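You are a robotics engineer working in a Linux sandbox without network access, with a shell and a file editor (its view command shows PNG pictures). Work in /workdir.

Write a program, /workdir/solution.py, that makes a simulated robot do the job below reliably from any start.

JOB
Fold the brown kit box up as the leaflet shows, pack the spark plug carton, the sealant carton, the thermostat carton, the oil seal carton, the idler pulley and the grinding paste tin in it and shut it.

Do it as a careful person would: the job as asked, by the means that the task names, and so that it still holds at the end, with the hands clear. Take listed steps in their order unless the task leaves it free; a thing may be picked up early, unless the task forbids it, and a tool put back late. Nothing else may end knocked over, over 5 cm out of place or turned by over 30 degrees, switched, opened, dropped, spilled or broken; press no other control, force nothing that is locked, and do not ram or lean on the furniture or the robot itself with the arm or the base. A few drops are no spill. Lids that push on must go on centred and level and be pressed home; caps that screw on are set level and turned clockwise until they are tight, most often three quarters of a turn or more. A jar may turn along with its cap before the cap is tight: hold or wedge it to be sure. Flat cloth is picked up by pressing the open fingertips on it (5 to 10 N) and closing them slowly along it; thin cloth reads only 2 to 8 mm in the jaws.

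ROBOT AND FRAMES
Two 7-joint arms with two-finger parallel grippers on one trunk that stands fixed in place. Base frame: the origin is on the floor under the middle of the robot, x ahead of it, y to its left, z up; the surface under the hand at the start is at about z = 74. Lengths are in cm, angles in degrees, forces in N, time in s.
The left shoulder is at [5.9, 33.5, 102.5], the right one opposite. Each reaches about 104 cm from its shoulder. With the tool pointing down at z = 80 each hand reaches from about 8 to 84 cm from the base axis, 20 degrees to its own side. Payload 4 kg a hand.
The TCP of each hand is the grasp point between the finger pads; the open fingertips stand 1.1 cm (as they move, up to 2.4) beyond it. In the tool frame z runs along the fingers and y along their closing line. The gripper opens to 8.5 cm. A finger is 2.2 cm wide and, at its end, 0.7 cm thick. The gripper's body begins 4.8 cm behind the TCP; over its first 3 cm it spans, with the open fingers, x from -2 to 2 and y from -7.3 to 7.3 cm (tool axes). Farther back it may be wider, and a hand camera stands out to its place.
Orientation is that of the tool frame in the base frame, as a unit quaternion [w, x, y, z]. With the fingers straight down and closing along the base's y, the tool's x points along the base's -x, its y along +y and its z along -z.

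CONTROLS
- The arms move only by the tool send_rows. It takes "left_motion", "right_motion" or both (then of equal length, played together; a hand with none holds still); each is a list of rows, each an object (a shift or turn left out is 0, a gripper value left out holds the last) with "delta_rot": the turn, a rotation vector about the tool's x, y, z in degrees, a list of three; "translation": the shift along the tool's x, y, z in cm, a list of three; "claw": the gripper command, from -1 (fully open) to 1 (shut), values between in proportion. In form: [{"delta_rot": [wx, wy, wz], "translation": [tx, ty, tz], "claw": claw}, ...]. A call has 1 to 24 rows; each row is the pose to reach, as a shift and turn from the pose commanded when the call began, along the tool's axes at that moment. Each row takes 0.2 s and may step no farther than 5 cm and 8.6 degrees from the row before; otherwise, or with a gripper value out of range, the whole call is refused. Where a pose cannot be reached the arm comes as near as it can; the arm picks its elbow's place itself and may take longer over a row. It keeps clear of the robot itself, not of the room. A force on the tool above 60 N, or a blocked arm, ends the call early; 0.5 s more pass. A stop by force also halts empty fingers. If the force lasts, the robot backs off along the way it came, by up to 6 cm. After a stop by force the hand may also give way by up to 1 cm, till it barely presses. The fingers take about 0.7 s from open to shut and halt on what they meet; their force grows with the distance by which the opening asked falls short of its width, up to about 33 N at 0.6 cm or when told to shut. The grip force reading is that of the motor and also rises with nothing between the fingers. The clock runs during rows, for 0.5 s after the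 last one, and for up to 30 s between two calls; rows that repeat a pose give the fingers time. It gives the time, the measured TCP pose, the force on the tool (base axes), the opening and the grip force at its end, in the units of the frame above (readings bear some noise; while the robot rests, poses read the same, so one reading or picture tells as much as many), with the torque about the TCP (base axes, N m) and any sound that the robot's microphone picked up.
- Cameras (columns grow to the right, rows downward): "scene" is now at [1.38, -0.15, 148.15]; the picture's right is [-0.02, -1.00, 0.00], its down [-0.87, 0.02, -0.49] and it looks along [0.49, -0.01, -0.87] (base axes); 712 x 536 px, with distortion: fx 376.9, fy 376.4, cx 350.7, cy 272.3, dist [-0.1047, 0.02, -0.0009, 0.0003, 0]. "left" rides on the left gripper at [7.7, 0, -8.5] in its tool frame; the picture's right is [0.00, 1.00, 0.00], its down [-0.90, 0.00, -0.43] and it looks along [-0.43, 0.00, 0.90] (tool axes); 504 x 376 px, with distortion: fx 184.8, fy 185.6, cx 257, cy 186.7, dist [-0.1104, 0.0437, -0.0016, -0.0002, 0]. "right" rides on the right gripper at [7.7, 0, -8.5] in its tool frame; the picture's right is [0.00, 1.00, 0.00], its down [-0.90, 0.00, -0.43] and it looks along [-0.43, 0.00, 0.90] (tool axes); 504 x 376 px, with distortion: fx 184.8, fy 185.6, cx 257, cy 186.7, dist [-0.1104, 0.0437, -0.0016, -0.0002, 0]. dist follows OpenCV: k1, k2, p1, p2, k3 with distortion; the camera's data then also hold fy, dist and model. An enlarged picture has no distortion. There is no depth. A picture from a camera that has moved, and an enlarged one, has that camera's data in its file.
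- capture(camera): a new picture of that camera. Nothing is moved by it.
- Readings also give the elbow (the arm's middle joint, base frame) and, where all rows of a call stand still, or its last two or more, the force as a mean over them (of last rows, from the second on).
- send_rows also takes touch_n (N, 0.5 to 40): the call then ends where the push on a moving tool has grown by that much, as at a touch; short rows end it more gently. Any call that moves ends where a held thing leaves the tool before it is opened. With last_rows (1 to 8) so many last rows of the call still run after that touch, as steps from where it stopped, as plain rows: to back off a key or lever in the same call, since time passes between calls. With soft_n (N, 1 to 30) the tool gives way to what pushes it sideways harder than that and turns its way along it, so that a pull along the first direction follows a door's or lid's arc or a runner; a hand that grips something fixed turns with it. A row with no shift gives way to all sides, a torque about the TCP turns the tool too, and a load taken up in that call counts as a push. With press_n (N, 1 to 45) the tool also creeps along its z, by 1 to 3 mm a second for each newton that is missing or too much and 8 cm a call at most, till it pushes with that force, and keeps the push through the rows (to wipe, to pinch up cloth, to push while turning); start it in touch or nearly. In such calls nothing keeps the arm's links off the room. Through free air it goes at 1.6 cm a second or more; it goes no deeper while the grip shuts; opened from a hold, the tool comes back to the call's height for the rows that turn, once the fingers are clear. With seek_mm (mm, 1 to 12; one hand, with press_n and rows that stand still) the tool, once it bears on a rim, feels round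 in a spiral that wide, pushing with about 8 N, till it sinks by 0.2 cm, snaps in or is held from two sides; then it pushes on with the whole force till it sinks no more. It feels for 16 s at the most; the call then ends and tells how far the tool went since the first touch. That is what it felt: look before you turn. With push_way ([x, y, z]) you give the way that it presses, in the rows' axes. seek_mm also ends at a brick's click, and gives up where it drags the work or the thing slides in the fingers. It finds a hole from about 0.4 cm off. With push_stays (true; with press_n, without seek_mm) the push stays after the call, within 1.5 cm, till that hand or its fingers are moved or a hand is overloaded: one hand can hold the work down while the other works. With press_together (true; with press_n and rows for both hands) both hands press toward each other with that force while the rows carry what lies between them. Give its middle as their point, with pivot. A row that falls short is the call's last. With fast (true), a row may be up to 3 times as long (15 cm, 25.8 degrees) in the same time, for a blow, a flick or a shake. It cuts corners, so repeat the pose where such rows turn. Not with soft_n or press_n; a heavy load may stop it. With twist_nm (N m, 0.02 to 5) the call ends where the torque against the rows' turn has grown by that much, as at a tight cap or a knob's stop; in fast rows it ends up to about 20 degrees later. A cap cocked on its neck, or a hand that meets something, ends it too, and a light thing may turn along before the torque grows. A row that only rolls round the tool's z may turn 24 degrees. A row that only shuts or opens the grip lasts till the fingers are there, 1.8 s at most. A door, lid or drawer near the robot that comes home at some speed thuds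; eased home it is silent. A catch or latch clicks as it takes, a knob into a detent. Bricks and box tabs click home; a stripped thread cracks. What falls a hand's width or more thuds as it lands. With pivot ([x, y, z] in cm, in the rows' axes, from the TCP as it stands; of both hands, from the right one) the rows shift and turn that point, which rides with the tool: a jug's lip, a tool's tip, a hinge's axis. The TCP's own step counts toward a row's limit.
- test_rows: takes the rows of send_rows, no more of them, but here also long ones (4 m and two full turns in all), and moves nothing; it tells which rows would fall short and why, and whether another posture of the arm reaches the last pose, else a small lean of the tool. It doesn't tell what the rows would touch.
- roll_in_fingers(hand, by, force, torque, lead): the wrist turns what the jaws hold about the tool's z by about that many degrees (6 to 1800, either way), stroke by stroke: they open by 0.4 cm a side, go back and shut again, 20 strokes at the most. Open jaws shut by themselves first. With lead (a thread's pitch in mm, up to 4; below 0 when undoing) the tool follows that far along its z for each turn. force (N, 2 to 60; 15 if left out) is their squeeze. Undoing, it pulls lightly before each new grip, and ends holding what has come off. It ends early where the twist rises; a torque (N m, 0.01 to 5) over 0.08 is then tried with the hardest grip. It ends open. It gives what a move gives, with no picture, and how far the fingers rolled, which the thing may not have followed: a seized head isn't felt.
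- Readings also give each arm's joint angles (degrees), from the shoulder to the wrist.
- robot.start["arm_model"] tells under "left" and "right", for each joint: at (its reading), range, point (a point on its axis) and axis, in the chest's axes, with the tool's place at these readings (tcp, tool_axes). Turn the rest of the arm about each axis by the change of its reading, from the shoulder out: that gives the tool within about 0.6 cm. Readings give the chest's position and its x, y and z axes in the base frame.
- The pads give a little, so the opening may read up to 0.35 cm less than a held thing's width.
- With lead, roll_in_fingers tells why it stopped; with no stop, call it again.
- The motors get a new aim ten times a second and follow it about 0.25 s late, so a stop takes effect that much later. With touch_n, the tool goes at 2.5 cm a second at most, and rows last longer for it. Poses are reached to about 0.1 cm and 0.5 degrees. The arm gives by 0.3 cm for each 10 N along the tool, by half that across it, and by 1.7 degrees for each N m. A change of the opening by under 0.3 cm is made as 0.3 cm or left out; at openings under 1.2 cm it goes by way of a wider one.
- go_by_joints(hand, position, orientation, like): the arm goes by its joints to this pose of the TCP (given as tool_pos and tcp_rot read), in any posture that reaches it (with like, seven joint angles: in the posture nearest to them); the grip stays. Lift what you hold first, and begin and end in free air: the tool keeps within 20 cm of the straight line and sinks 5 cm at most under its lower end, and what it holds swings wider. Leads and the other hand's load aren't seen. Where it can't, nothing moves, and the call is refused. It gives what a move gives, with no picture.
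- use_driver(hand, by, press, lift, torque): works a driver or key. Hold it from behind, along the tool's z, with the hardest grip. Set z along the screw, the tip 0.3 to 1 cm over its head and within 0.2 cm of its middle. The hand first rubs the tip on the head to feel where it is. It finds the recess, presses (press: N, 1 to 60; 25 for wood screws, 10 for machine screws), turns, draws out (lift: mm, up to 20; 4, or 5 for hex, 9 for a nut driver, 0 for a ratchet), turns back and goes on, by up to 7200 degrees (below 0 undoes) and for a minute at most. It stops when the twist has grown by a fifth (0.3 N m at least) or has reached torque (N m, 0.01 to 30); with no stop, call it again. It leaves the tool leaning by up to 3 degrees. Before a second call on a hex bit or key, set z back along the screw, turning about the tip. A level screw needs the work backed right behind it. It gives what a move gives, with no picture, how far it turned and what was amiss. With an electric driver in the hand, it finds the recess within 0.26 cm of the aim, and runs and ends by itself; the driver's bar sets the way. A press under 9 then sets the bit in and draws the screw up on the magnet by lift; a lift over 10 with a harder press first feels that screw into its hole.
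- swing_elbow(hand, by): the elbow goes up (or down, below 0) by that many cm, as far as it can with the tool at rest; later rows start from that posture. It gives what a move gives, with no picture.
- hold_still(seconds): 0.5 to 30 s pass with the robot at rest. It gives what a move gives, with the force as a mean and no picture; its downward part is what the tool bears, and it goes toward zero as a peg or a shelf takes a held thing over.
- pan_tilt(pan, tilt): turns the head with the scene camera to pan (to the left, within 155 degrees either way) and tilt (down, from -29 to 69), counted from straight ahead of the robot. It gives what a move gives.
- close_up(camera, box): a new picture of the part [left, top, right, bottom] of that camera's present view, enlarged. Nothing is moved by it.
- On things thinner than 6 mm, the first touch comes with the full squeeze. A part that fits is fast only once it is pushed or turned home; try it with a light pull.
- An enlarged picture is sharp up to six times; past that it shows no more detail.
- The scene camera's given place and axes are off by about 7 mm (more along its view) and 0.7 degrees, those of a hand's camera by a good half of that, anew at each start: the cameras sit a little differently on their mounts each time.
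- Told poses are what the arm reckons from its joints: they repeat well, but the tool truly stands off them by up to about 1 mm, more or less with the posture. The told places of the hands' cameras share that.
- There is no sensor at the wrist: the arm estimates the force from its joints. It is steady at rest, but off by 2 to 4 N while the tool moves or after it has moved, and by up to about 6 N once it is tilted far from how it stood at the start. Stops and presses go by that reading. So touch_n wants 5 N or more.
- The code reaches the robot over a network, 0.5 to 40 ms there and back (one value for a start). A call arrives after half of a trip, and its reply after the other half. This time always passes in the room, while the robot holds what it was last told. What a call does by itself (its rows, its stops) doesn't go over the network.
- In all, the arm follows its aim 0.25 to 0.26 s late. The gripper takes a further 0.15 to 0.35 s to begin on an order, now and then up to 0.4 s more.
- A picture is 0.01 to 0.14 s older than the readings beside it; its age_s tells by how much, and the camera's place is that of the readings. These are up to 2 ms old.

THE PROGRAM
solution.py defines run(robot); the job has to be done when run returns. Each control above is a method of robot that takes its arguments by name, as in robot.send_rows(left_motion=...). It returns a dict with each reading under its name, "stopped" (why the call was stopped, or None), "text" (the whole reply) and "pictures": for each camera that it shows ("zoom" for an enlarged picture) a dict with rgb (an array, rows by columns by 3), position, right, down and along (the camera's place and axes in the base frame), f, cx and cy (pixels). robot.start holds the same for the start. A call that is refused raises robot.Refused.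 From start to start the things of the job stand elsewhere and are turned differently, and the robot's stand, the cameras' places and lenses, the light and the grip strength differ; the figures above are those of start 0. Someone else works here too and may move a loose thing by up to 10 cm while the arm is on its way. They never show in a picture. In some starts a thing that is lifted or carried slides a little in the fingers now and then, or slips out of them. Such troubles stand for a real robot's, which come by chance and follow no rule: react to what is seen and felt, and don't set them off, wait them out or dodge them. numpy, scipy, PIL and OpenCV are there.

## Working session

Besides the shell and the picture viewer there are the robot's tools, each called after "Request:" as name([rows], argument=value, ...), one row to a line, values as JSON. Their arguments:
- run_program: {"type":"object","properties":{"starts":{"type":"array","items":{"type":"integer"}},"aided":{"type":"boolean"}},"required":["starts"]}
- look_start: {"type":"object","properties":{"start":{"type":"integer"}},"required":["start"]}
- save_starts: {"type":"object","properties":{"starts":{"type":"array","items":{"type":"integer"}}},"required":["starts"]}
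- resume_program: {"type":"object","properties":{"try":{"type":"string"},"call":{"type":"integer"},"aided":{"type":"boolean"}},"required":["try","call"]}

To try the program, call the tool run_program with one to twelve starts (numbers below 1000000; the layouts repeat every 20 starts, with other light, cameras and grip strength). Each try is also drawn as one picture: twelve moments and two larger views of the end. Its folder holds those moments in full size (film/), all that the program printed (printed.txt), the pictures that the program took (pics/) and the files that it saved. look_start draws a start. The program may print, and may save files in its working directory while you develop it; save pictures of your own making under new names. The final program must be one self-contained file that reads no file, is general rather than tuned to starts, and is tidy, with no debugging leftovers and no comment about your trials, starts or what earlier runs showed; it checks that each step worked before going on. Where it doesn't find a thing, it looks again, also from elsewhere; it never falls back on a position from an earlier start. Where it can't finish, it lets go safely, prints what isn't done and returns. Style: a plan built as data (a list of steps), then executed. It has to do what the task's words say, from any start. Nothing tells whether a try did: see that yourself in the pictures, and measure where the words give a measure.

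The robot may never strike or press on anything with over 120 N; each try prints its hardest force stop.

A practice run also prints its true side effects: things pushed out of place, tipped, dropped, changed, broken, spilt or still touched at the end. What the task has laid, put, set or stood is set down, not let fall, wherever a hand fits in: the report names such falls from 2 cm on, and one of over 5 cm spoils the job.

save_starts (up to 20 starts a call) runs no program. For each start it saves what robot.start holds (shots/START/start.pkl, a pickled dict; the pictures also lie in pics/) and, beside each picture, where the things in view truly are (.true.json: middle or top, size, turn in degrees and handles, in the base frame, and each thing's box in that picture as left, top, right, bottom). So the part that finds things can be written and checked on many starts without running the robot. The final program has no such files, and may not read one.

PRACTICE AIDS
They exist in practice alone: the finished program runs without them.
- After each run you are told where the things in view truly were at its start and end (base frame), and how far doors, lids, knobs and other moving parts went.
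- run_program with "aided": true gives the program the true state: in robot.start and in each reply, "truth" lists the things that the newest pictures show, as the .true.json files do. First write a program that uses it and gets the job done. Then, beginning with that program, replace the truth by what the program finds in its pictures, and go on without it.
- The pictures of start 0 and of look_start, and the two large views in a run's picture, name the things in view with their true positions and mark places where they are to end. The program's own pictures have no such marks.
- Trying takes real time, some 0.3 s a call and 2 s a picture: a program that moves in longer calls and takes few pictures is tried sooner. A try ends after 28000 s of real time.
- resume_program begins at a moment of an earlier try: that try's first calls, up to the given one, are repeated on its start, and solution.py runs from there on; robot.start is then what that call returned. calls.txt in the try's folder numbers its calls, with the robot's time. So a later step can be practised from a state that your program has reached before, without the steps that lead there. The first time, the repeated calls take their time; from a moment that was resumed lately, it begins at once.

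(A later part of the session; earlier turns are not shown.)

View /workdir/runs/103_start325/film.png

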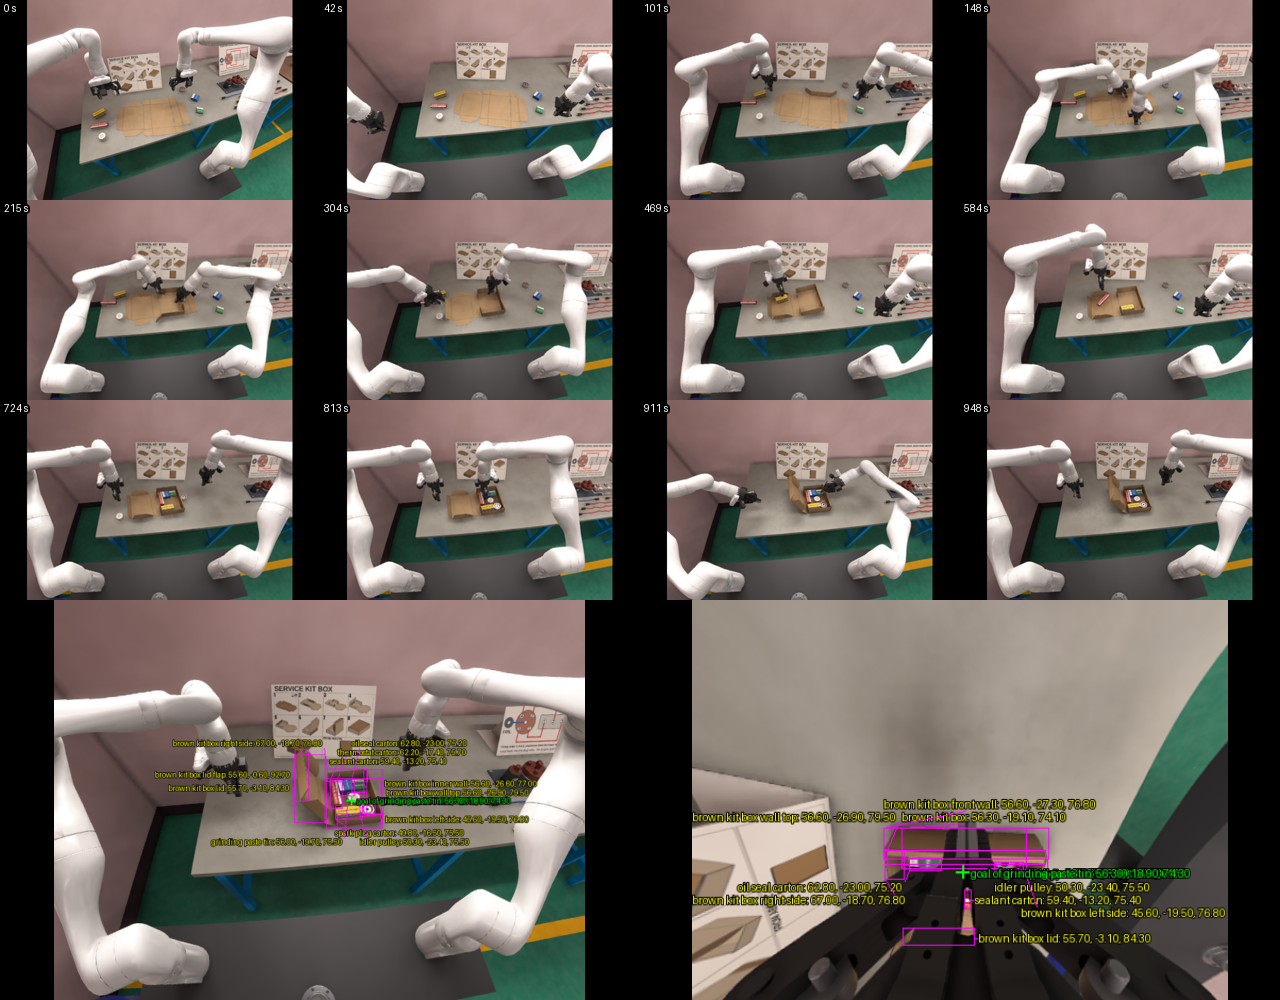

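```bash
cd /workdir; wc -l src/*.py; cat src/g_pack.py
```

```text
  164 src/a_base.py
  385 src/b_eyes.py
  212 src/c_arms.py
  141 src/d_work.py
  162 src/e_ready.py
  297 src/f_fold.py
  224 src/g_pack.py
   78 src/g_right.py
   82 src/h_run.py
 1745 total

# ---------------------------------------------------------------- packing

# A grip in a part's own frame: the hand camera's bearing, the lean about the closing line, the
# lean across it, the shift toward the camera, the fingertips' height and the opening to spare.
Grip = namedtuple('Grip', 'bearing lean side shift depth spare')
# A part is set down at the first point of its track, then slid along it; the fingers close across.
Slot = namedtuple('Slot', 'across shift track')
EMPTY = 1.2
SLOTS = {
    'spark plug carton': Slot('x', 0, [(-4.2, 1), (-6.3, 2.95)]),
    'sealant carton': Slot('y', 1.8, [(3.4, 3.3), (3.4, 5.85)]),
    'thermostat carton': Slot('x', 0, [(3.8, -1), (6.1, 1.45)]),
    'oil seal carton': Slot('x', 0, [(0, -3.4), (0.4, -4.25), (6.4, -4.25)]),
    'idler pulley': Slot('x', 0, [(-1.2, -3.6), (-2.2, -4.1), (-6.1, -4.1)]),
    'grinding paste tin': Slot('y', 0, [(-0.3, -0.6)])}


def in_box(work, place):
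    x, y, _ = work.box.local(place.world(0 * Z))
    return bool(work.angles.get('front wall')) and abs(x) < 10 and abs(y) < 7.5


def grip_pose(work, name, grip, place, spare=None):
    """The hand on a part that lies at this place; with no opening to spare it is shut."""
    width = PARTS[name].width
    axes = turn(Z, grip.bearing) @ upright(X)
    tip = axes[:, 0] * grip.shift + Z * (grip.depth + CARD * in_box(work, place))
    axes = turn(axes[:, 1], grip.lean) @ turn(axes[:, 0], grip.side) @ axes
    return tip_at(tip, axes, width).opened(SHUT if spare is None else min(WIDE, width + spare)).placed(place)


def hover(work, name, grip):
    pose = grip_pose(work, name, grip, work.parts[name], WIDE)
    return pose.shifted(-8.5 * pose.axes[:, 2])


def nearer_hand(work, name):
    return 'left' if work.box.local(work.parts[name].world(0 * Z))[1] > 6 else 'right'


def shifts(part):
    """A long carton can also be held near an end, clear of what lies beside it."""
    return (0, 1.8, -1.8, 3.5, -3.5) if part.length > part.width else (0,)


def choose_grip(work, name, hand):
    """The most upright grip that is within reach, holds the part well and leaves room for the hand."""
    part, place, blocks = PARTS[name], work.parts[name], work.blocks(name)
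    period = 15 if part.band is None else 90 if part.length == part.width else 180
    options = []
    for bearing, lean, side, shift, spare in product(
            range(0, 360, period), range(-30, 31, 6), range(-18, 19, 6), shifts(part), (2.6, 1.4, 0.8)):
        swung, slope = swing(hand, place.yaw + bearing), abs(sin(side))
        depth = max(min(1.0, part.height / 3), slope * (part.width / 2 + 1) + 0.15)
        hold = part.height - depth - slope * part.width / 2
        if swung <= 100 and hold > 0.3:
            cost = (0.002 * swung + 0.03 * abs(lean) + 0.06 * abs(side) + 3 * max(0, 0.9 - hold)
                    + 0.2 * abs(shift - SLOTS[name].shift) + 0.35 * (2.6 - spare) ** 2)
            options.append((cost, Grip(bearing, lean, side, shift, depth, spare)))
    best = (np.inf, None)
    for cost, grip in sorted(options):
        if cost >= best[0]:
            break
        pose = grip_pose(work, name, grip, place, grip.spare)
        if in_reach(hand, pose):
            gap = min(block.gap(pose.body()) for block in blocks)
            best = min(best, (cost + 3 * max(0, 1 - gap) + 10 * max(0, -gap), grip))
    if best[1] is None:
        raise Trouble(f'the {name} is out of reach')
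    return best[1]


def on_table(work, points):
    """Which points are neither before the table's edge nor behind the leaflet."""
    behind, along, _ = np.moveaxis(work.leaflet.local(points), -1, 0)
    return ((behind < 0) | (np.abs(along) > 21)) & (work.edge.local(points)[..., 0] > -1)


def spot_part(work, view, name, near, span, surer=0.0):
    """Look for a part that lies flat in a view, and note its place. Tells whether it was there."""
    def allowed(points):
        taken = [np.hypot(points[..., 0] - place.x, points[..., 1] - place.y) < 3 for place in work.vacant[name]]
        return (span <= 5) | (on_table(work, points) & ~np.any(taken, 0))

    part = PARTS[name]
    face_down = [part._replace(band=part.colour, marks={})] if part.band and name in work.fumbled else []
    score, place = max(find_part(view, face, near, span, CARD * in_box(work, near), allowed)
                       for face in [part] + face_down)
    if score > part.likeness + surer:
        work.parts[name] = place
        return True
    return False


def locate(work, name, view=None):
    """Search the table for a part: with the scene camera, then from elsewhere with the hands' cameras."""
    if spot_part(work, view or work.survey(), name, Place(58, -8, 0), 66):
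        return
    for x, y in ((0, 0), (0, 35), (0, -30), (18, 35), (18, -30)):
        hand = 'left' if y > 0 else 'right'
        goal = at(x, y, 22, upright(own_side(hand)), WIDE).placed(work.box)
        work.travel({hand: goal, OTHER[hand]: parked(OTHER[hand])})
        if spot_part(work, work.view(hand), name, Place(*goal.tcp[:2], 0), 28):
            return
    raise Trouble(f'the {name} is not to be seen')


def sight(work, name, hand, grip=None):
    """Bring a hand over a part and measure the part's place with its camera. Gives a grip for it."""
    for _ in range(4):
        aimed = work.parts[name]
        work.travel({hand: hover(work, name, grip or choose_grip(work, name, hand))})
        view = work.view(hand)
        if not (spot_part(work, view, name, aimed, 3) or spot_part(work, view, name, aimed, 14)):
            work.vacant[name] = [aimed]
            locate(work, name)
        elif work.parts[name].away(aimed) < 2.5:
            return choose_grip(work, name, hand)
        grip = None
    raise Trouble(f'the {name} does not lie still')


def look_inside(work, *names):
    """Measure the places of the box and of parts in it, from where no wall hides them."""
    work.travel({'right': at(0, 5, 11, upright(-Y), WIDE).placed(work.box)})
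    work.look()
    view = work.view('right')
    for name in names:
        # Close neighbours spoil the likeness, so less of it will do where the part is known to lie.
        searches = ((work.parts[name], 3, -0.05), (work.box, 12), (work.parts[name], 0, -0.17))
        if not any(spot_part(work, view, name, *search) for search in searches):
            locate(work, name)
        if not in_box(work, work.parts[name]):
            raise Trouble(f'the {name} is not in the box')


def take(work, name, hand, grip, slack=0.45):
    """Come down round a part, gently, and shut the fingers on it. Gives the width that they hold."""
    around = grip_pose(work, name, grip, work.parts[name], grip.spare)
    work.arms.move({hand: [around.shifted(-height * around.axes[:, 2]) for height in (8.5, 3.2, 3.2)]})
    work.held = (name, hand, around.opened(SHUT))
    work.arms.lower(hand, around, slack)
    work.arms.move({hand: [work.arms.aims[hand].opened(SHUT)] * 2})
    width = work.arms.measured(hand).width
    if width < EMPTY or abs(width - PARTS[name].width + 0.2) > slack + 0.1:
        raise Trouble(f'the {name} is not in the fingers')
    return width


def let_go(work, hand, spare):
    pose = work.arms.aims[hand].opened(work.arms.measured(hand).width + spare)
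    work.arms.move({hand: [pose] * 3 + [pose.shifted(-5 * pose.axes[:, 2])]})
    work.held = None


def carry(work, name, hand, grip, goal, slack=1.2):
    """Bring the held part to a place, with the hand as in this grip, and set it down."""
    end = grip_pose(work, name, grip, goal)
    way = [work.arms.aims[hand].shifted(Z)] + work.route(hand, end.shifted((3.3 + slack) * Z))
    work.arms.move({hand: way}, step=3.0, carrying=True)
    if work.arms.measured(hand).width < EMPTY:
        raise Trouble(f'the {name} has slipped out')
    work.arms.lower(hand, end, slack, carrying=True)
    work.parts[name] = goal
    let_go(work, hand, 1.5)


def slot_place(work, name, hand, point, bearing):
    """The place of a part that is held at this bearing, at a point of its track."""
    camera = 90 * SIDE[hand] if SLOTS[name].across == 'x' else 180
    return Place(*work.box.world((*point, 0))[:2], work.box.yaw + camera - bearing)


def slide_grip(work, name):
    """A grip high on a part in the box, so that the knuckles clear the walls."""
    part = PARTS[name]
    bearing = wrapped(slot_place(work, name, 'right', (0, 0), 0).yaw - work.parts[name].yaw)
    if part.band:
        period = 90 if part.length == part.width else 180
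        bearing = period * round(bearing / period)
    return Grip(bearing, 0, 0, SLOTS[name].shift, min(1.6, part.height - 0.7), 1.4)


def pack(work, name):
    """Carry a part into the box, then slide it to its place there with the right hand."""
    track = SLOTS[name].track
    if not in_box(work, work.parts[name]):
        hand = nearer_hand(work, name)
        grip = sight(work, name, hand)
        work.look()
        level = grip._replace(lean=np.clip(grip.lean, -18, 24), side=0, depth=min(1.0, PARTS[name].height / 3))
        take(work, name, hand, grip)
        carry(work, name, hand, level, slot_place(work, name, hand, track[0], grip.bearing))
        work.stand_aside('left')
    for _ in range(3):
        look_inside(work, name)
        grip = slide_grip(work, name)
        places = [slot_place(work, name, 'right', point, grip.bearing) for point in track]
        short = work.parts[name].away(places[-1])
        if short < 0.6:
            return work.stand_aside('right')
        take(work, name, 'right', grip)
        ahead = places[1:] if short > 1.5 and len(places) > 1 else places[-1:]
        way = [grip_pose(work, name, grip, place).shifted(0.1 * Z) for place in ahead]
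        work.arms.move({'right': way}, step=1.0, carrying=True)
        work.parts[name] = places[-1]
        let_go(work, 'right', 0.85)
    raise Trouble(f'the {name} does not stay in its place')


def check_contents(work):
    look_inside(work, *SLOTS)
    work.stand_aside('right')


def pack_the_rest(work):
    """Look closely at each part that seems not to be in the box, and pack it if that is so."""
    for name in SLOTS:
        if not in_box(work, work.parts[name]):
            sight(work, name, nearer_hand(work, name))
            work.stand_aside(*HANDS)
        if not in_box(work, work.parts[name]):
            pack(work, name)
```

```bash
cd /workdir; cat src/g_right.py; cat src/h_run.py
```

```text
# ---------------------------------------------------------------- parts that have tumbled

def on_card(work, points):
    """Which points are over the tray or over its open lid."""
    x, y, _ = np.moveaxis(work.box.local(points), -1, 0)
    return (np.abs(x) < 10) & (y > -7.3) & (y < 27)


def look_down(work, name, outward=0.0):
    """A view from straight above a part's place, where its height does not shift it."""
    hand = nearer_hand(work, name)
    tip = work.parts[name].world(19 * Z) + (outward - 7.7) * own_side(hand)
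    work.travel({hand: tip_at(tip, upright(own_side(hand)), WIDE), OTHER[hand]: parked(OTHER[hand])})
    return work.view(hand)


def spot_patch(work, view, name, span):
    """Look for a part's colours in a view, and note their place. Gives the size of the patch, if any."""
    near = work.parts[name]
    lookalikes = [place for other, place in work.parts.items() if PARTS[other].band is None and other != name]
    patches = [(place, size) for place, size in find_patches(view, PARTS[name], near, span, partial(on_card, work))
               if on_table(work, place.world(0 * Z)) and all(place.away(other) > 1.8 for other in lookalikes)]
    work.parts[name], size = min(patches, key=lambda patch: patch[0].away(near), default=(near, None))
    return size


def lies_clear(work, name):
    """Whether a part lies on the bare table, and against nothing."""
    points = work.parts[name].world(np.vstack([footprint(name), 0 * Z]) + Z)
    return not on_card(work, points[-1]) and min(block.gap(points) for block in work.blocks(name)) > 0.3


def lay_flat(work, name, size):
    """Take a part as it lies, and set it down on a free spot; one that is on edge is tipped over there."""
    def cost(grip):
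        across = grip.bearing % 180 > 0
        poses = [grip_pose(work, name, grip, place, spare) for spare in (grip.spare, size[across] - part.width)]
        gap = min(block.gap(pose.body()) for block in blocks for pose in poses)
        return (10 * max(0, 0.3 - gap) + 0.6 * abs(grip.depth - middle) + 0.03 * abs(grip.lean) + 0.2 * abs(grip.shift)
                + across - 0.3 * (poses[0].width - poses[1].width) + 20 * (not in_reach(hand, poses[0])))

    part, place, hand = PARTS[name], work.parts[name], nearer_hand(work, name)
    # A part's weight presses the open lid down.
    blocks = work.blocks(name, lid_down=on_card(work, place.world(0 * Z)) and not in_box(work, place))
    middle = (part.width if size[0] < part.height + 0.7 else part.height) / 2
    options = product(range(0, 360, 90), (-18, 0, 18), shifts(part), (1, 1.6, 2.4, 3.2, 4.8), (1.2, 3.6))
    grip = min((Grip(bearing, lean, 0, shift, depth, size[bearing % 180 > 0] + spare - part.width)
                for bearing, lean, shift, depth, spare in options
                if size[bearing % 180 > 0] < WIDE - 1 and swing(hand, place.yaw + bearing) <= 100), key=cost)
    work.survey()
    work.travel({hand: hover(work, name, grip)})
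    if take(work, name, hand, grip, 3.5) < part.width - 1.2:
        work.parts[name], level = place._replace(yaw=180), Grip(0, 0, 50 * SIDE[hand], grip.shift, 2.5, 0)
    else:
        level = grip._replace(depth=0.6)
    carry(work, name, hand, level, free_spot(work, name, hand, level), 4.5)


def right_part(work):
    """See how the part lies that was last fumbled, and lay it flat and free if it is not."""
    if not work.suspect:
        return
    (name, misfit), work.suspect = work.suspect, None
    for _ in range(3):
        view = look_down(work, name, 8)
        if not (spot_part(work, view, name, work.parts[name], 16) or spot_patch(work, view, name, 25)):
            return
        view = look_down(work, name)
        flat = not misfit and spot_part(work, view, name, work.parts[name], 3, 0.08)
        # A part that looks flat may yet lean on what it touches: it is taken now for one, now for the other.
        if flat and (lies_clear(work, name) or work.fumbled[name] % 2 == 0):
            return
        size = spot_patch(work, view, name, 9)
        if not size:
            return
        lay_flat(work, name, size)
        misfit = False

# ---------------------------------------------------------------- the plan

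# A step that fails is tried again after its repairs.
Step = namedtuple('Step', 'name skill arguments repairs', defaults=[(), ()])
TRIES = 6
FAULTS = (Trouble, ValueError, IndexError, cv2.error)
PLAN_ANEW = (find_things, choose_station, clear_the_way)
BRING_BACK = (find_things, partial(clear_the_way, slack=0.7), partial(move_blank, slack=1.8))
PLAN = [
    Step('find the blank', find_blank),
    Step('find the table edge and the leaflet', find_surroundings),
    Step('find the parts', find_things),
    Step('choose where to fold', choose_station),
    Step('clear the way', clear_the_way),
    Step('raise the first side wall', raise_side_wall, (True,), PLAN_ANEW),
    Step('find the parts again', find_things),
    Step('clear the way again', clear_the_way),
    Step('move the blank', move_blank, (), (find_things, clear_the_way)),
    Step('raise the second side wall', raise_side_wall, (False,), BRING_BACK),
    Step('fold the far front ear in', fold_ear, ('right', 1), BRING_BACK),
    Step('fold the near front ear in', fold_ear, ('right', -1), BRING_BACK),
    Step('fold the far back ear in', fold_ear, ('left', 1), BRING_BACK),
    Step('fold the near back ear in', fold_ear, ('left', -1), BRING_BACK),
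    Step('roll the front wall over the ears', close_front, (), BRING_BACK),
    Step('fold the back wall up', fold_back_wall, (), BRING_BACK),
    Step('fold the near wing', fold_wing, (-1,), BRING_BACK),
    Step('fold the far wing', fold_wing, (1,), BRING_BACK),
    Step('fold the flap', fold_flap, (), BRING_BACK),
    *(Step(f'pack the {name}', pack, (name,)) for name in SLOTS),
    Step('see that all is packed', check_contents, (), (pack_the_rest,)),
    Step('see that the lid can be got under', raise_lid),
    Step('shut the lid', shut_lid, (), (partial(raise_lid, least=20),))]


def recover(work):
    """Put back what is still held, let go of the card, and bring the hands clear."""
    arms = work.arms
    arms.call('hold_still', seconds=1)
    arms.settle(*HANDS)
    if work.held:
        (name, hand, start), work.held = work.held, None
        pose = arms.measured(hand)
        gripped, lifted = pose.width > EMPTY and arms.aims[hand].width == SHUT, pose.tcp[2] > start.tcp[2] + 1
        work.fumbled[name] += 1
        work.suspect = (name, gripped and not lifted)
        if gripped and lifted:
            work.travel({hand: start.shifted(3.5 * Z)})
            arms.lower(hand, start, 3)
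        work.parts[name] = Place(*arms.measured(hand).tip()[:2], 0)
    for hand in HANDS:
        pose = arms.measured(hand)
        if pose.width > 0.12:
            pose = pose.opened(min(WIDE, pose.width + 1.5))
        arms.move({hand: [pose] * 3 + [pose.shifted(Z * max(0, TABLE + 12 - pose.tip()[2]))]})
    if work.box:
        work.stand_aside(*HANDS)


def attempt(work, step):
    for repairs in [()] + [step.repairs] * (TRIES - 1):
        try:
            for skill in (turn_wrists, right_part, *repairs):
                skill(work)
            step.skill(work, *step.arguments)
            return True
        except FAULTS as fault:
            print(f'{step.name}: {fault}')
        try:
            recover(work)
        except FAULTS as fault:
            print(f'clearing the hands: {fault}')
    return False


def run(robot):
    work = Work(robot)
    for number, step in enumerate(PLAN):
        if not attempt(work, step):
            print('Not done:', '; '.join(left.name for left in PLAN[number:]))
            return
    print('The box is folded, packed and shut.')
```

```bash
cd /workdir; cat src/a_base.py; cat src/b_eyes.py
```

```text
"""Fold the flat kit box into a tray, pack the six parts in it and shut the lid.

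Lengths are in cm and angles in degrees. The box frame has its origin on the table under the
middle of the box's floor, with y toward the lid and x along the front wall, away from the robot.
"""
import re
from collections import Counter, namedtuple
from contextlib import suppress
from functools import cached_property, lru_cache, partial
from itertools import product, repeat

import cv2
import numpy as np
from scipy.optimize import least_squares
from scipy.spatial import cKDTree
from scipy.spatial.transform import Rotation

X, Y, Z = np.eye(3)
TABLE = 74.0
HANDS = ('left', 'right')
OTHER = {'left': 'right', 'right': 'left'}
SIDE = {'left': 1, 'right': -1}


class Trouble(Exception):
    """A step did not go as it should."""


# ---------------------------------------------------------------- geometry

def vec(*parts):
    return np.array(parts, float)


def unit(v):
    return v / np.maximum(np.linalg.norm(v, axis=-1, keepdims=True), 1e-12)


def cos(angle):
    return np.cos(np.radians(angle))


def sin(angle):
    return np.sin(np.radians(angle))


def turn(axis, angle):
    return Rotation.from_rotvec(unit(axis) * np.radians(angle)).as_matrix()


def heading(v):
    return np.degrees(np.arctan2(v[1], v[0]))


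def wrapped(angle, period=360):
    return (angle + period / 2) % period - period / 2


def upright(camera_side, toward=None, lean=0):
    """Tool axes with the fingers down, the hand camera on one side and the wrist leant over."""
    axes = np.stack([camera_side, np.cross(-Z, camera_side), -Z], 1)
    return axes if toward is None else turn(np.cross(Z, toward), lean) @ axes


class Place(namedtuple('Place', 'x y yaw')):
    """A frame that lies on the table."""

    def axes(self):
        return turn(Z, self.yaw)

    def world(self, points):
        return np.asarray(points, float) @ self.axes().T + vec(self.x, self.y, TABLE)

    def local(self, points):
        return (np.asarray(points, float) - vec(self.x, self.y, TABLE)) @ self.axes()

    def away(self, other):
        return np.hypot(self.x - other.x, self.y - other.y)


def along_outline(corners, step):
    """Points along a closed polygon and the outward normal at each."""
    corners = np.asarray(corners, float)
    ends = np.roll(corners, -1, 0)
    sense = np.sign(np.sum(corners[:, 0] * ends[:, 1] - corners[:, 1] * ends[:, 0]))
    points, normals = [], []
    for a, b in zip(corners, ends):
        n = max(1, int(np.linalg.norm(b - a) / step))
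        points += [a + (b - a) * (i + 0.5) / n for i in range(n)]
        normals += [sense * unit(vec(b[1] - a[1], a[0] - b[0]))] * n
    return np.array(points), np.array(normals)


# ---------------------------------------------------------------- the box and the parts

CARD = 0.3
Panel = namedtuple('Panel', 'parent hinge out outline')
Part = namedtuple('Part', 'length width height colour band marks likeness')


def mirrored(half):
    return half + [(-x, y) for x, y in half[::-1]]


def flat_blank():
    """The panels as they lie flat: each with a point of its hinge and the way out from it."""
    panels = {
        'floor': Panel(None, (0, 0), (0, 0), mirrored([(10.65, -8.15), (10.65, 8.15)])),
        'front wall': Panel('floor', (0, -8.15), (0, -1), mirrored([(10.8, -8.15), (10.8, -13.46)])),
        'wall top': Panel('front wall', (0, -13.46), (0, -1), mirrored([(10.5, -13.46), (10.5, -14.13)])),
        'inner wall': Panel('wall top', (0, -14.13), (0, -1), mirrored(
            [(10.45, -14.13), (10.15, -19.33), (7.8, -19.33), (7.7, -19.6), (4.1, -19.6), (4.0, -19.33)])),
        'back wall': Panel('floor', (0, 8.15), (0, 1), mirrored([(10.75, 8.15), (10.75, 13.48)])),
        'lid': Panel('back wall', (0, 13.48), (0, 1), mirrored([(10.25, 13.48), (10.25, 28.76)])),
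        'flap': Panel('lid', (0, 28.7), (0, 1), mirrored([(9.85, 28.7), (8.6, 33.33)]))}
    ear = [(15.84, 7.83), (15.84, 11.8), (14.82, 13.86), (10.95, 13.86), (10.95, 7.83)]
    wing = [(10.2, 14.05), (11.1, 14.3), (12.05, 14.88), (12.93, 15.85), (13.75, 17.13), (14.75, 19),
            (14.75, 26.45), (10.2, 28.2)]
    for name, s in (('near', -1), ('far', 1)):
        wall = [(s * 10.65, -7.83), (s * 16.03, -7.83), (s * 16.03, 7.83), (s * 10.65, 7.83)]
        panels[name + ' wall'] = Panel('floor', (s * 10.65, 0), (s, 0), wall)
        panels[name + ' wing'] = Panel('lid', (s * 10.2, 23), (s, 0), [(s * x, y) for x, y in wing])
        for end, t in (('front', -1), ('back', 1)):
            panels[f'{name} {end} ear'] = Panel(
                name + ' wall', (s * 13, t * 7.83), (0, t), [(s * x, t * y) for x, y in ear])
    return panels


PANELS = flat_blank()
WHITE, DARK, STEEL, BROWN = (1.65, 1.65, 1.65), (0.48, 0.48, 0.48), (1.25, 1.25, 1.32), (1.09, 0.92, 0.74)
# Colours are multiples of the table's grey. A carton has a band along one side and a line of
# print; a round part has rings, each given by its radius. A match needs the likeness to count.
PARTS = {
    'spark plug carton': Part(8.8, 4.6, 2.4, (1.65, 1.4, 0.42), DARK, {0.5: (1.25, 1.08, 0.42)}, 0.52),
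    'sealant carton': Part(11.8, 2.8, 2.2, (1.35, 0.5, 0.48), WHITE, {0.5: (1.55, 0.95, 0.95)}, 0.56),
    'thermostat carton': Part(5.4, 5.4, 2.8, (0.42, 0.72, 1.3), WHITE, {0.3: (0.8, 1.0, 1.45)}, 0.56),
    'oil seal carton': Part(4.8, 4.8, 1.8, (0.48, 0.88, 0.65), WHITE, {0.35: (0.95, 1.2, 1.08)}, 0.62),
    'idler pulley': Part(5.2, 5.2, 2.4, STEEL, None, {2.05: (0.85, 0.36, 0.36), 1.45: STEEL, 0.55: DARK}, 0.42),
    'grinding paste tin': Part(4.6, 4.6, 2.5, WHITE, None, {1.6: (1.35, 1.22, 1.22)}, 0.55)}


def folded(name, points, angles, z=CARD / 2):
    """Where points of a flat panel are, in the box frame, with the hinges at these angles."""
    points = np.c_[np.asarray(points, float), np.broadcast_to(z, len(points))]
    while PANELS[name].parent:
        panel = PANELS[name]
        if angles.get(name):
            hinge = vec(*panel.hinge, CARD / 2)
            points = (points - hinge) @ turn(np.cross(vec(*panel.out, 0), Z), angles[name]).T + hinge
        name = panel.parent
    return points


def footprint(name, step=0.8):
    """Points round the rim of a part, in its own frame."""
    part = PARTS[name]
    if part.band is None:
        around = np.arange(0, 360, 20)
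        return np.c_[cos(around), sin(around), 0 * around] * part.width / 2
    a, b = part.length / 2, part.width / 2
    corners = [(a, b), (-a, b), (-a, -b), (a, -b)]
    rim = np.r_[along_outline(corners, step)[0], corners]
    return np.c_[rim, np.zeros(len(rim))]


# ---------------------------------------------------------------- pictures

GLARE = np.log(255 + 6)


class View:
    """A picture with its camera. The mount's error is a turn and a shift in the camera's axes."""

    def __init__(self, picture, camera, mount, table=None):
        self.picture, self.camera, self.mount = picture, camera, mount
        self.tones = np.log(np.asarray(picture['rgb'], np.float32) + 6)
        self.axes = np.array([picture['right'], picture['down'], picture['along']], float).T
        self.size = vec(*self.tones.shape[1::-1])
        self.hidden = np.zeros(self.tones.shape[:2], np.uint8)
        self.table = table_tone(self) if table is None else table

    @cached_property
    def card(self):
        """About 1 where the picture shows brown card, about 0 elsewhere."""
        tones = cv2.GaussianBlur(self.tones, (0, 0), 0.7)
        clipped = np.sum(tones[..., :2] > GLARE - 0.04, -1)
        tones -= self.table
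        lack_of_blue = 1.8 * clipped * (tones[..., 1] - tones[..., 2])
        warm = np.where(clipped, np.maximum(warmth(tones), lack_of_blue), warmth(tones))
        brown = (warmth(tones) < 0.95) & (np.abs(greenness(tones) - 0.02) < 0.14)
        return (np.clip(warm / 0.35, -0.2, 1.4) * brown).astype(np.float32)

    def paint(self, mask, points):
        """Fill in, on a mask, the convex body that these points span."""
        points = points[(points - self.eye()) @ self.axes[:, 2] > 1]
        if len(points) > 2:
            pixels = np.clip(self.pixels(points), -3000, 3000).round().astype(np.int32)
            cv2.fillConvexPoly(mask, cv2.convexHull(pixels), 1)

    def eye(self):
        return np.asarray(self.picture['position']) + self.axes @ self.mount[3:]

    def pixels(self, points, mount=None):
        c, mount = self.picture, self.mount if mount is None else mount
        p = (points - np.asarray(c['position'])) @ self.axes - mount[3:]
        p = p @ Rotation.from_rotvec(np.radians(mount[:3])).as_matrix()
        depth = np.maximum(p[..., 2], 1e-3)
        x, y = np.clip(p[..., 0] / depth, -3, 3), np.clip(p[..., 1] / depth, -3, 3)
        if c.get('dist') is not None:
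            k1, k2, p1, p2, k3 = c['dist']
            r = x * x + y * y
            gain = 1 + r * (k1 + r * (k2 + r * k3))
            x, y = (x * gain + 2 * p1 * x * y + p2 * (r + 2 * x * x),
                    y * gain + p1 * (r + 2 * y * y) + 2 * p2 * x * y)
        return np.stack([c['f'] * x + c['cx'], c.get('fy', c['f']) * y + c['cy']], -1) - 0.5

    def scale(self, points):
        """Pixels to a cm at these points."""
        return self.picture['f'] / np.linalg.norm(points - self.eye(), axis=-1)

    def shows(self, pixels):
        return np.all((pixels > 2) & (pixels < self.size - 3), -1)

    def read(self, pixels, image=None):
        image, pixels = self.tones if image is None else image, pixels.astype(np.float32)
        return cv2.remap(image, pixels[..., 0], pixels[..., 1], cv2.INTER_LINEAR, borderMode=cv2.BORDER_REPLICATE)

    def plan(self, place, height, half_x, half_y, step):
        """A level plane seen from above, in tones against the table's: rows run along x, columns along y."""
        points = place.world(level_grid(height, half_x, half_y, step))
        return self.read(self.pixels(points)) - self.table, points


def level_grid(height, half_x, half_y, step):
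    xs, ys = (np.arange(-round(h / step), round(h / step) + 1) * step for h in (half_x, half_y))
    return np.stack(np.broadcast_arrays(xs[:, None], ys[None], height), -1)


def warmth(tones):
    return tones[..., 0] - tones[..., 2]


def greenness(tones):
    return tones[..., 1] - (tones[..., 0] + tones[..., 2]) / 2


def neutral(tones):
    """Grey, white or card: lit, and neither green nor purple."""
    return (np.abs(greenness(tones)) < 0.09) & (tones[..., 1] > -0.8)


def table_tone(view):
    """The bare table's tones in a picture that shows much of it."""
    tones = view.read(view.pixels(Place(55, -5, 0).world(level_grid(0, 28, 45, 0.5))))
    lit = (tones[..., 1] > np.percentile(tones[..., 1], 70) - 0.7) & (tones.max(-1) < GLARE - 0.02)
    tones = tones[lit & (np.abs(greenness(tones)) < 0.2)]
    cool = np.abs(warmth(tones) - np.percentile(warmth(tones), 25)) < 0.07
    return np.median(tones[cool], 0)


Rim = namedtuple('Rim', 'points normals names')


def silhouette(view, place, angles, step=0.6):
    """Points of the box's outline in this view (box frame), with outward normals (pixels)."""
    mask = view.hidden.copy()
    points, normals, names = [], [], []
    for name, panel in PANELS.items():
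        flat, out = along_outline(panel.outline, step)
        faces = np.array([folded(name, flat, angles, z) for z in (0, CARD)])
        seen = view.pixels(place.world(faces))
        corners = np.array([folded(name, panel.outline, angles, z) for z in (0, CARD)])
        view.paint(mask, place.world(np.concatenate([*faces, *corners])))
        beside = [view.pixels(place.world(folded(name, flat + 0.1 * way, angles, 0))) - seen[0]
                  for way in (out[:, ::-1] * [1, -1], out)]
        normal = unit(beside[0][:, ::-1] * [1, -1])
        normal *= np.sign(np.sum(normal * beside[1], 1) + 1e-9)[:, None]
        outer = np.argmax(np.sum(seen * normal, -1), 0)
        points.append(faces[outer, np.arange(len(flat))])
        normals.append(normal)
        names += [name] * len(flat)
    points, normals, names = np.concatenate(points), np.concatenate(normals), np.array(names)
    world = place.world(points)
    pixels, scale = view.pixels(world), view.scale(world)[:, None]
    probes = np.array([pixels + normals * np.maximum(d * scale, 2) for d in (0.2, 0.45, 0.8)])
    keep = ~view.read(probes, mask).any(0) & view.shows(probes).all(0) & (view.read(pixels[None], view.hidden)[0] == 0)
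    return Rim(points[keep], normals[keep], names[keep])


def find_rim(view, place, rim, reach):
    """Where card ends within reach of each outline point: the points found, and their pixels."""
    world = place.world(rim.points)
    pixels, limit = view.pixels(world), reach * view.scale(world)[:, None] + 1
    offsets = np.arange(-2 * int(limit.max()) - 10, 2 * int(limit.max()) + 11) / 2
    lines = pixels[:, None] + rim.normals[:, None] * offsets[:, None]
    across = rim.normals[:, None, ::-1] * [1, -1]
    profile = np.mean([view.read(lines + across * d, view.card) for d in range(-2, 3)], 0)
    windows = np.lib.stride_tricks.sliding_window_view(profile, 21, 1)
    fall = windows[..., :10].mean(-1) - windows[..., 11:].mean(-1)
    off = np.abs(offsets[10:-10]) / limit
    best = np.argmax(np.where(off <= 1, fall - 0.2 * off, -1), 1)
    window = windows[np.arange(len(best)), best]
    inner, outer = window[:, :4].mean(1), window[:, -4:].mean(1)
    good = (inner > 0.7) & (outer < 0.3)
    share = (window[:, 4:-4].mean(1) - outer) / np.maximum(inner - outer, 0.1)
    found = pixels + rim.normals * (offsets[best + 10] + 6.5 * (share - 0.5) + 0.35)[:, None]
    return Rim(*(part[good] for part in rim)), found[good]


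def rim_errors(view, place, rim, found, mount=None):
    world = place.world(rim.points)
    return np.sum((view.pixels(world, mount) - found) * rim.normals, 1) / view.scale(world)


def search_box(view, guess, angles, span, turn_span):
    """The place round a guess where the box's outline best parts card from no card."""
    rim = silhouette(view, guess, angles, 1.2)
    world = guess.world(rim.points)
    soft = cv2.GaussianBlur(view.card, (0, 0), 0.5 * float(view.scale(world).mean()))
    out = rim.normals * view.scale(world)[:, None]
    moves = level_grid(0, span, span, 1.0).reshape(-1, 1, 3)
    best = (-np.inf, guess)
    for change in np.arange(-turn_span, turn_span + 0.1, 3.0):
        pixels = view.pixels(guess._replace(yaw=guess.yaw + change).world(rim.points) + moves)
        scores = np.mean(view.read(pixels - out, soft) - view.read(pixels + out, soft), 1)
        dx, dy, _ = moves[np.argmax(scores), 0]
        best = max(best, (scores.max(), Place(guess.x + dx, guess.y + dy, guess.yaw + change)))
    return best[1]


def fit_box(view, place, angles, loose=(), reaches=(1.6, 0.7, 0.35)):
    """Fit the box's outline to a view. Gives the place and the share of the outline that agrees."""
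    for reach in reaches:
        rim = silhouette(view, place, angles)
        firm = ~np.isin(rim.names, list(loose))
        if firm.sum() < 15:
            return place, 0.0
        seen, found = find_rim(view, place, Rim(*(part[firm] for part in rim)), reach)
        if len(found) < 15:
            return place, 0.0
        start = vec(*place)
        fit = least_squares(
            lambda p: np.r_[rim_errors(view, Place(*p), seen, found), (p - start) * [0.05, 0.05, 0.02]],
            start, loss='cauchy', f_scale=reach / 4)
        place = Place(*fit.x)
    return place, np.sum(np.abs(fit.fun[:-3]) < 0.2) / firm.sum()


def hinge_angle(views, place, before, after, name):
    """The angle at which the edges of a panel, and of those that hang on it, best match the views'.

    The other hinges are as after the fold once this one is half way there, else as before it. Seen
    edge on, a panel tells little, so angles near the expected one have a small head start.
    """
    def outline(panel, angle):
        angles = {**(after if angle > after[name] / 2 else before), name: angle}
        return place.world(folded(panel, along_outline(PANELS[panel].outline, 0.4)[0], angles))

    moving = [name]
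    for other, panel in PANELS.items():
        moving += [other] * (panel.parent in moving)
    trials = np.arange(-70, 181, 1.5)
    edges = np.array([np.concatenate([outline(panel, angle) for panel in moving]) for angle in trials])
    scores = 0.06 * np.exp(-((trials - after[name]) / 20) ** 2)
    for view in views:
        fixed = view.hidden.copy()
        for other in set(PANELS) - set(moving):
            cv2.polylines(fixed, [view.pixels(outline(other, 0)).round().astype(np.int32)], True, 1, 5)
        layers = cv2.GaussianBlur(np.dstack([view.tones.mean(-1), 0.4 * view.card]), (0, 0), 0.8)
        slope = np.sqrt(sum(np.sum(g * g, -1) for g in np.gradient(layers, axis=(0, 1))))
        evidence = cv2.GaussianBlur(np.clip(cv2.dilate(slope, np.ones((3, 3))) / 0.06, 0, 1), (0, 0), 1.2)
        evidence[fixed > 0] = 0.5
        pixels = view.pixels(edges)
        scores += np.where(view.shows(pixels), view.read(pixels, evidence), 0.5).mean(1) / len(views)
    return float(trials[np.argmax(scores)])


def calibrate(views, place):
    """Place of the flat blank and mount errors of the cameras that best explain all the views.

    Also gives the share of the outline that agrees in the worst view.
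    """
    cameras = sorted({view.camera for view in views})
    spread = np.concatenate([[0.7] * 6 if camera == 'scene' else [0.4] * 6 for camera in cameras])
    places = [fit_box(view, place, {}, reaches=(2.5, 1.2, 0.6))[0] for view in views]
    state = np.r_[place, np.zeros(len(spread))]
    for reach in (0.7, 0.35, 0.25):
        rims = [find_rim(v, p, silhouette(v, p, {}), reach) for v, p in zip(views, places)]

        def errors(p):
            mounts = dict(zip(cameras, p[3:].reshape(-1, 6)))
            return np.concatenate([rim_errors(v, Place(*p[:3]), *rim, mounts[v.camera])
                                   for v, rim in zip(views, rims)] + [0.15 * p[3:] / spread])

        state = least_squares(errors, state, loss='soft_l1', f_scale=reach / 3).x
        places = [Place(*state[:3])] * len(views)
        mounts = dict(zip(cameras, state[3:].reshape(-1, 6)))
        for view in views:
            view.mount = mounts[view.camera]
    agreement = [np.sum(np.abs(rim_errors(v, places[0], *rim)) < 0.15) / len(silhouette(v, places[0], {}).points)
                 for v, rim in zip(views, rims)]
    return places[0], mounts, min(agreement)


def contrasts(tones, step, by_hue):
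    """How hue and brightness differ from those round about. Hue finds a part, brightness shapes it."""
    grey = tones.mean(-1, keepdims=True)
    hue = tones - grey
    if not by_hue:
        hue /= np.maximum(np.linalg.norm(hue, axis=-1, keepdims=True) / 0.5, 1)
    tones = (hue + (0.3 if by_hue else 0.6) * grey).astype(np.float32)
    return tones - cv2.GaussianBlur(tones, (0, 0), 1.8 / step)


def part_looks(part, yaw, skew, step, ground):
    """How a part should look with its foot askew of its top: its tones, their zone, its lines."""
    def outside(x, y):
        if part.band is None:
            return np.hypot(x, y) - part.width / 2
        return np.maximum(np.abs(x) - part.length / 2, np.abs(y) - part.width / 2)

    count = round((np.hypot(part.length, part.width) / 2 + 3) / step)
    u, v = np.mgrid[-count:count + 1, -count:count + 1] * step
    x, y = u * cos(yaw) + v * sin(yaw), v * cos(yaw) - u * sin(yaw)
    dx, dy, _ = skew @ turn(Z, yaw)
    top, body = outside(x, y), np.min([outside(x - k * dx, y - k * dy) for k in (0, 0.33, 0.67, 1)], 0)
    if part.band is None:
        zones = [(np.hypot(x, y) - radius, colour) for radius, colour in part.marks.items()]
        lines = [top] + [zone for zone, _ in zones] * (len(zones) > 1)
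    else:
        zones = [(np.maximum(np.abs(x) - 0.43 * part.length, np.abs(y - 0.13 * part.width) - half), colour)
                 for half, colour in part.marks.items()]
        zones.append((np.maximum(top, y + 0.22 * part.width), part.band))
        lines = [top] + [zones[-1][0]] * (len(zones) > 1)
    look = np.full((*x.shape, 3), np.log(ground) - 0.15)
    for distance, colour in [(body, np.multiply(0.55, part.colour)), (top, part.colour)] + zones:
        look += np.clip(0.5 - distance / max(step, 0.2), 0, 1)[..., None] * (np.log(colour) - look)
    return look, (body < 0.6).astype(np.float32), np.exp(-(np.min(np.abs(lines), 0) / 0.1) ** 2).astype(np.float32)


def find_part(view, part, near, span, floor, allowed):
    """The best match for a part's top within span of a place: how alike it is, and its place."""
    def matches(centre, yaws, half, step, measure, count=1):
        size = half + np.hypot(part.length, part.width) / 2 + 3.5
        tones, points = view.plan(centre._replace(yaw=0), floor + part.height, size, size, step)
        inside = (np.hypot(points[..., 0] - centre.x, points[..., 1] - centre.y) <= half) & allowed(points)
        inside &= view.shows(view.pixels(points))
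        if half > 5:
            inside &= cv2.blur(neutral(tones).astype(np.float32), (round(13 / step),) * 2) > 0.45
        score, yaws = measure(tones, step), yaws if part.band else [0]
        sight_line = view.eye() - centre.world(Z * (floor + part.height))
        skew = sight_line * part.height / (sight_line[2] + part.height)
        scores = np.array([score(*part_looks(part, yaw, skew, step, BROWN if floor else 1)) for yaw in yaws])
        best, turns = (np.pad(a, (len(inside) - len(a)) // 2) for a in (scores.max(0), scores.argmax(0)))
        for _ in range(count):
            spot = np.unravel_index(np.argmax(best * inside), best.shape)
            yield (float(best[spot]), Place(*points[spot][:2], yaws[turns[spot]])) if inside[spot] else (0.0, centre)
            inside &= np.linalg.norm(points - points[spot], axis=-1) > 4

    def likeness(tones, step, by_hue=True):
        seen = contrasts(tones, step, by_hue)
        energy = np.sum(seen * seen, -1)

        def score(look, zone, _):
            look = contrasts(np.minimum(look, GLARE - view.table), step, by_hue) * zone[..., None]
            due = np.sum(look * look)
            found = np.maximum(cv2.matchTemplate(energy, zone, cv2.TM_CCORR), 0.2 * due)
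            return cv2.matchTemplate(seen, look, cv2.TM_CCORR) / np.sqrt(found * due)
        return score

    def edges(tones, _):
        def slopes(image, least):
            slope = np.array(np.gradient(cv2.GaussianBlur(image, (0, 0), 1.2), axis=(0, 1)), np.float32)
            size = np.sqrt(np.sum(slope * slope, (0, -1), keepdims=True))
            return slope / (size + least)

        seen = slopes(tones, 0.02)
        return lambda look, _, lines: sum(cv2.matchTemplate(a, b * lines[..., None], cv2.TM_CCORR)
                                          for a, b in zip(seen, slopes(look, 1e-3))) / lines.sum()

    def roughly(place):
        _, place = next(matches(place, np.arange(0, 360, 12), 3, 0.25, likeness))
        yaws = place.yaw + np.add.outer(range(0, 360, 90), (-8, -4, 0, 4, 8)).ravel()
        return next(matches(place, yaws, 2.2, 0.15, partial(likeness, by_hue=False)))[1]

    def exactly(place):
        alike, place = next(matches(place, place.yaw + np.arange(-4, 5, 2), 0.4, 0.12, likeness))
        outlined, place = next(matches(place, place.yaw + np.arange(-4, 4.1, 1), 0.5, 0.06, edges))
        return (alike + outlined) / 2, place

    if span > 5:
        return max(exactly(roughly(guess)) for _, guess in matches(near, np.arange(0, 360, 15), span, 0.4, likeness, 4))
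    return max(exactly(near), exactly(roughly(near))) if span else exactly(near)


def find_patches(view, part, near, span, on_card):
    """Patches of a part's colours round a place, however it lies: the place and the size of each."""
    def tinted(colour):
        seen, own = (np.stack([warmth(t), 2 * greenness(t)], -1) for t in (tones, np.log(colour)))
        return np.linalg.norm(seen - own, axis=-1) < 0.55 * np.linalg.norm(own)

    step = 0.2
    tones, points = view.plan(near._replace(yaw=0), 3, span, span, step)
    mask = tinted(part.colour)
    if part.band is None:
        grey = np.abs(warmth(tones)) < 0.2
        mask = grey & ((tones[..., 1] > np.median(tones[grey, 1]) + 0.25) | on_card(points))
        mask |= tinted(next(iter(part.marks.values())))
    pixels = view.pixels(points)
    mask = (mask & view.shows(pixels) & (view.read(pixels, view.hidden) == 0)).astype(np.uint8)
    for operation, size in ((cv2.MORPH_CLOSE, 7), (cv2.MORPH_OPEN, 5 if part.band else 9)):
        mask = cv2.morphologyEx(mask, operation, cv2.getStructuringElement(cv2.MORPH_ELLIPSE, (size, size)))
    for contour in cv2.findContours(mask, cv2.RETR_EXTERNAL, cv2.CHAIN_APPROX_NONE)[0]:
        rim = points[contour[:, 0, 1], contour[:, 0, 0], :2].astype(np.float32)
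        centre, size, yaw = cv2.minAreaRect(rim)
        if 0.6 * part.length < max(size) < 1.7 * part.length and 0.6 * part.height < min(size) < 1.6 * part.width + 1:
            yield Place(*centre, yaw + 90 * (size[0] < size[1])), sorted(size)


def strongest_line(view, centre, half_x, half_y, slants, length, measure):
    """The line of this length, about square to x, along which the measure is greatest."""
    best = (-np.inf, centre)
    for slant in slants:
        tones, points = view.plan(centre._replace(yaw=slant), 0, half_x, half_y, 0.2)
        votes = cv2.blur(measure(tones).astype(np.float32), (round(length / 0.2), 1), borderType=cv2.BORDER_CONSTANT)
        at = np.unravel_index(np.argmax(votes), votes.shape)
        best = max(best, (float(votes[at]), Place(*points[at][:2], slant)))
    return best


def find_table_edge(view, box):
    """The table's near edge: a frame on it with x pointing onto the table."""
    def measure(tones):
        inner, outer, floor = (np.roll(tones, n, 0) for n in (-1, 1, 14))
        top = (np.abs(warmth(inner)) < 0.12) & (inner[..., 1] > -0.4)
        return np.clip(inner[..., 1] - outer[..., 1], 0, 0.7) * top * (floor[..., 1] < -0.4)
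    return strongest_line(view, Place(box.x - 20, box.y, 0), 22, 60, np.arange(-6, 6.1, 0.5), 120, measure)


def find_leaflet(view, box):
    """The foot of the leaflet: a frame at its middle with x pointing behind it."""
    def measure(tones):
        light = cv2.blur(tones[..., 2], (1, 3))
        before, behind = np.roll(tones, 3, 0), np.roll(light, -3, 0)
        bare = np.abs(warmth(before)) < 0.15
        rise = np.clip(behind - np.roll(light, 2, 0), 0, 0.35)
        return rise * bare * (behind > 0.03) * (np.roll(light, 12, 0) < behind - 0.1)
    return strongest_line(view, Place(box.x + 28, box.y, 0), 16, 50, np.arange(-30, 30.1, 1.5), 42, measure)
```

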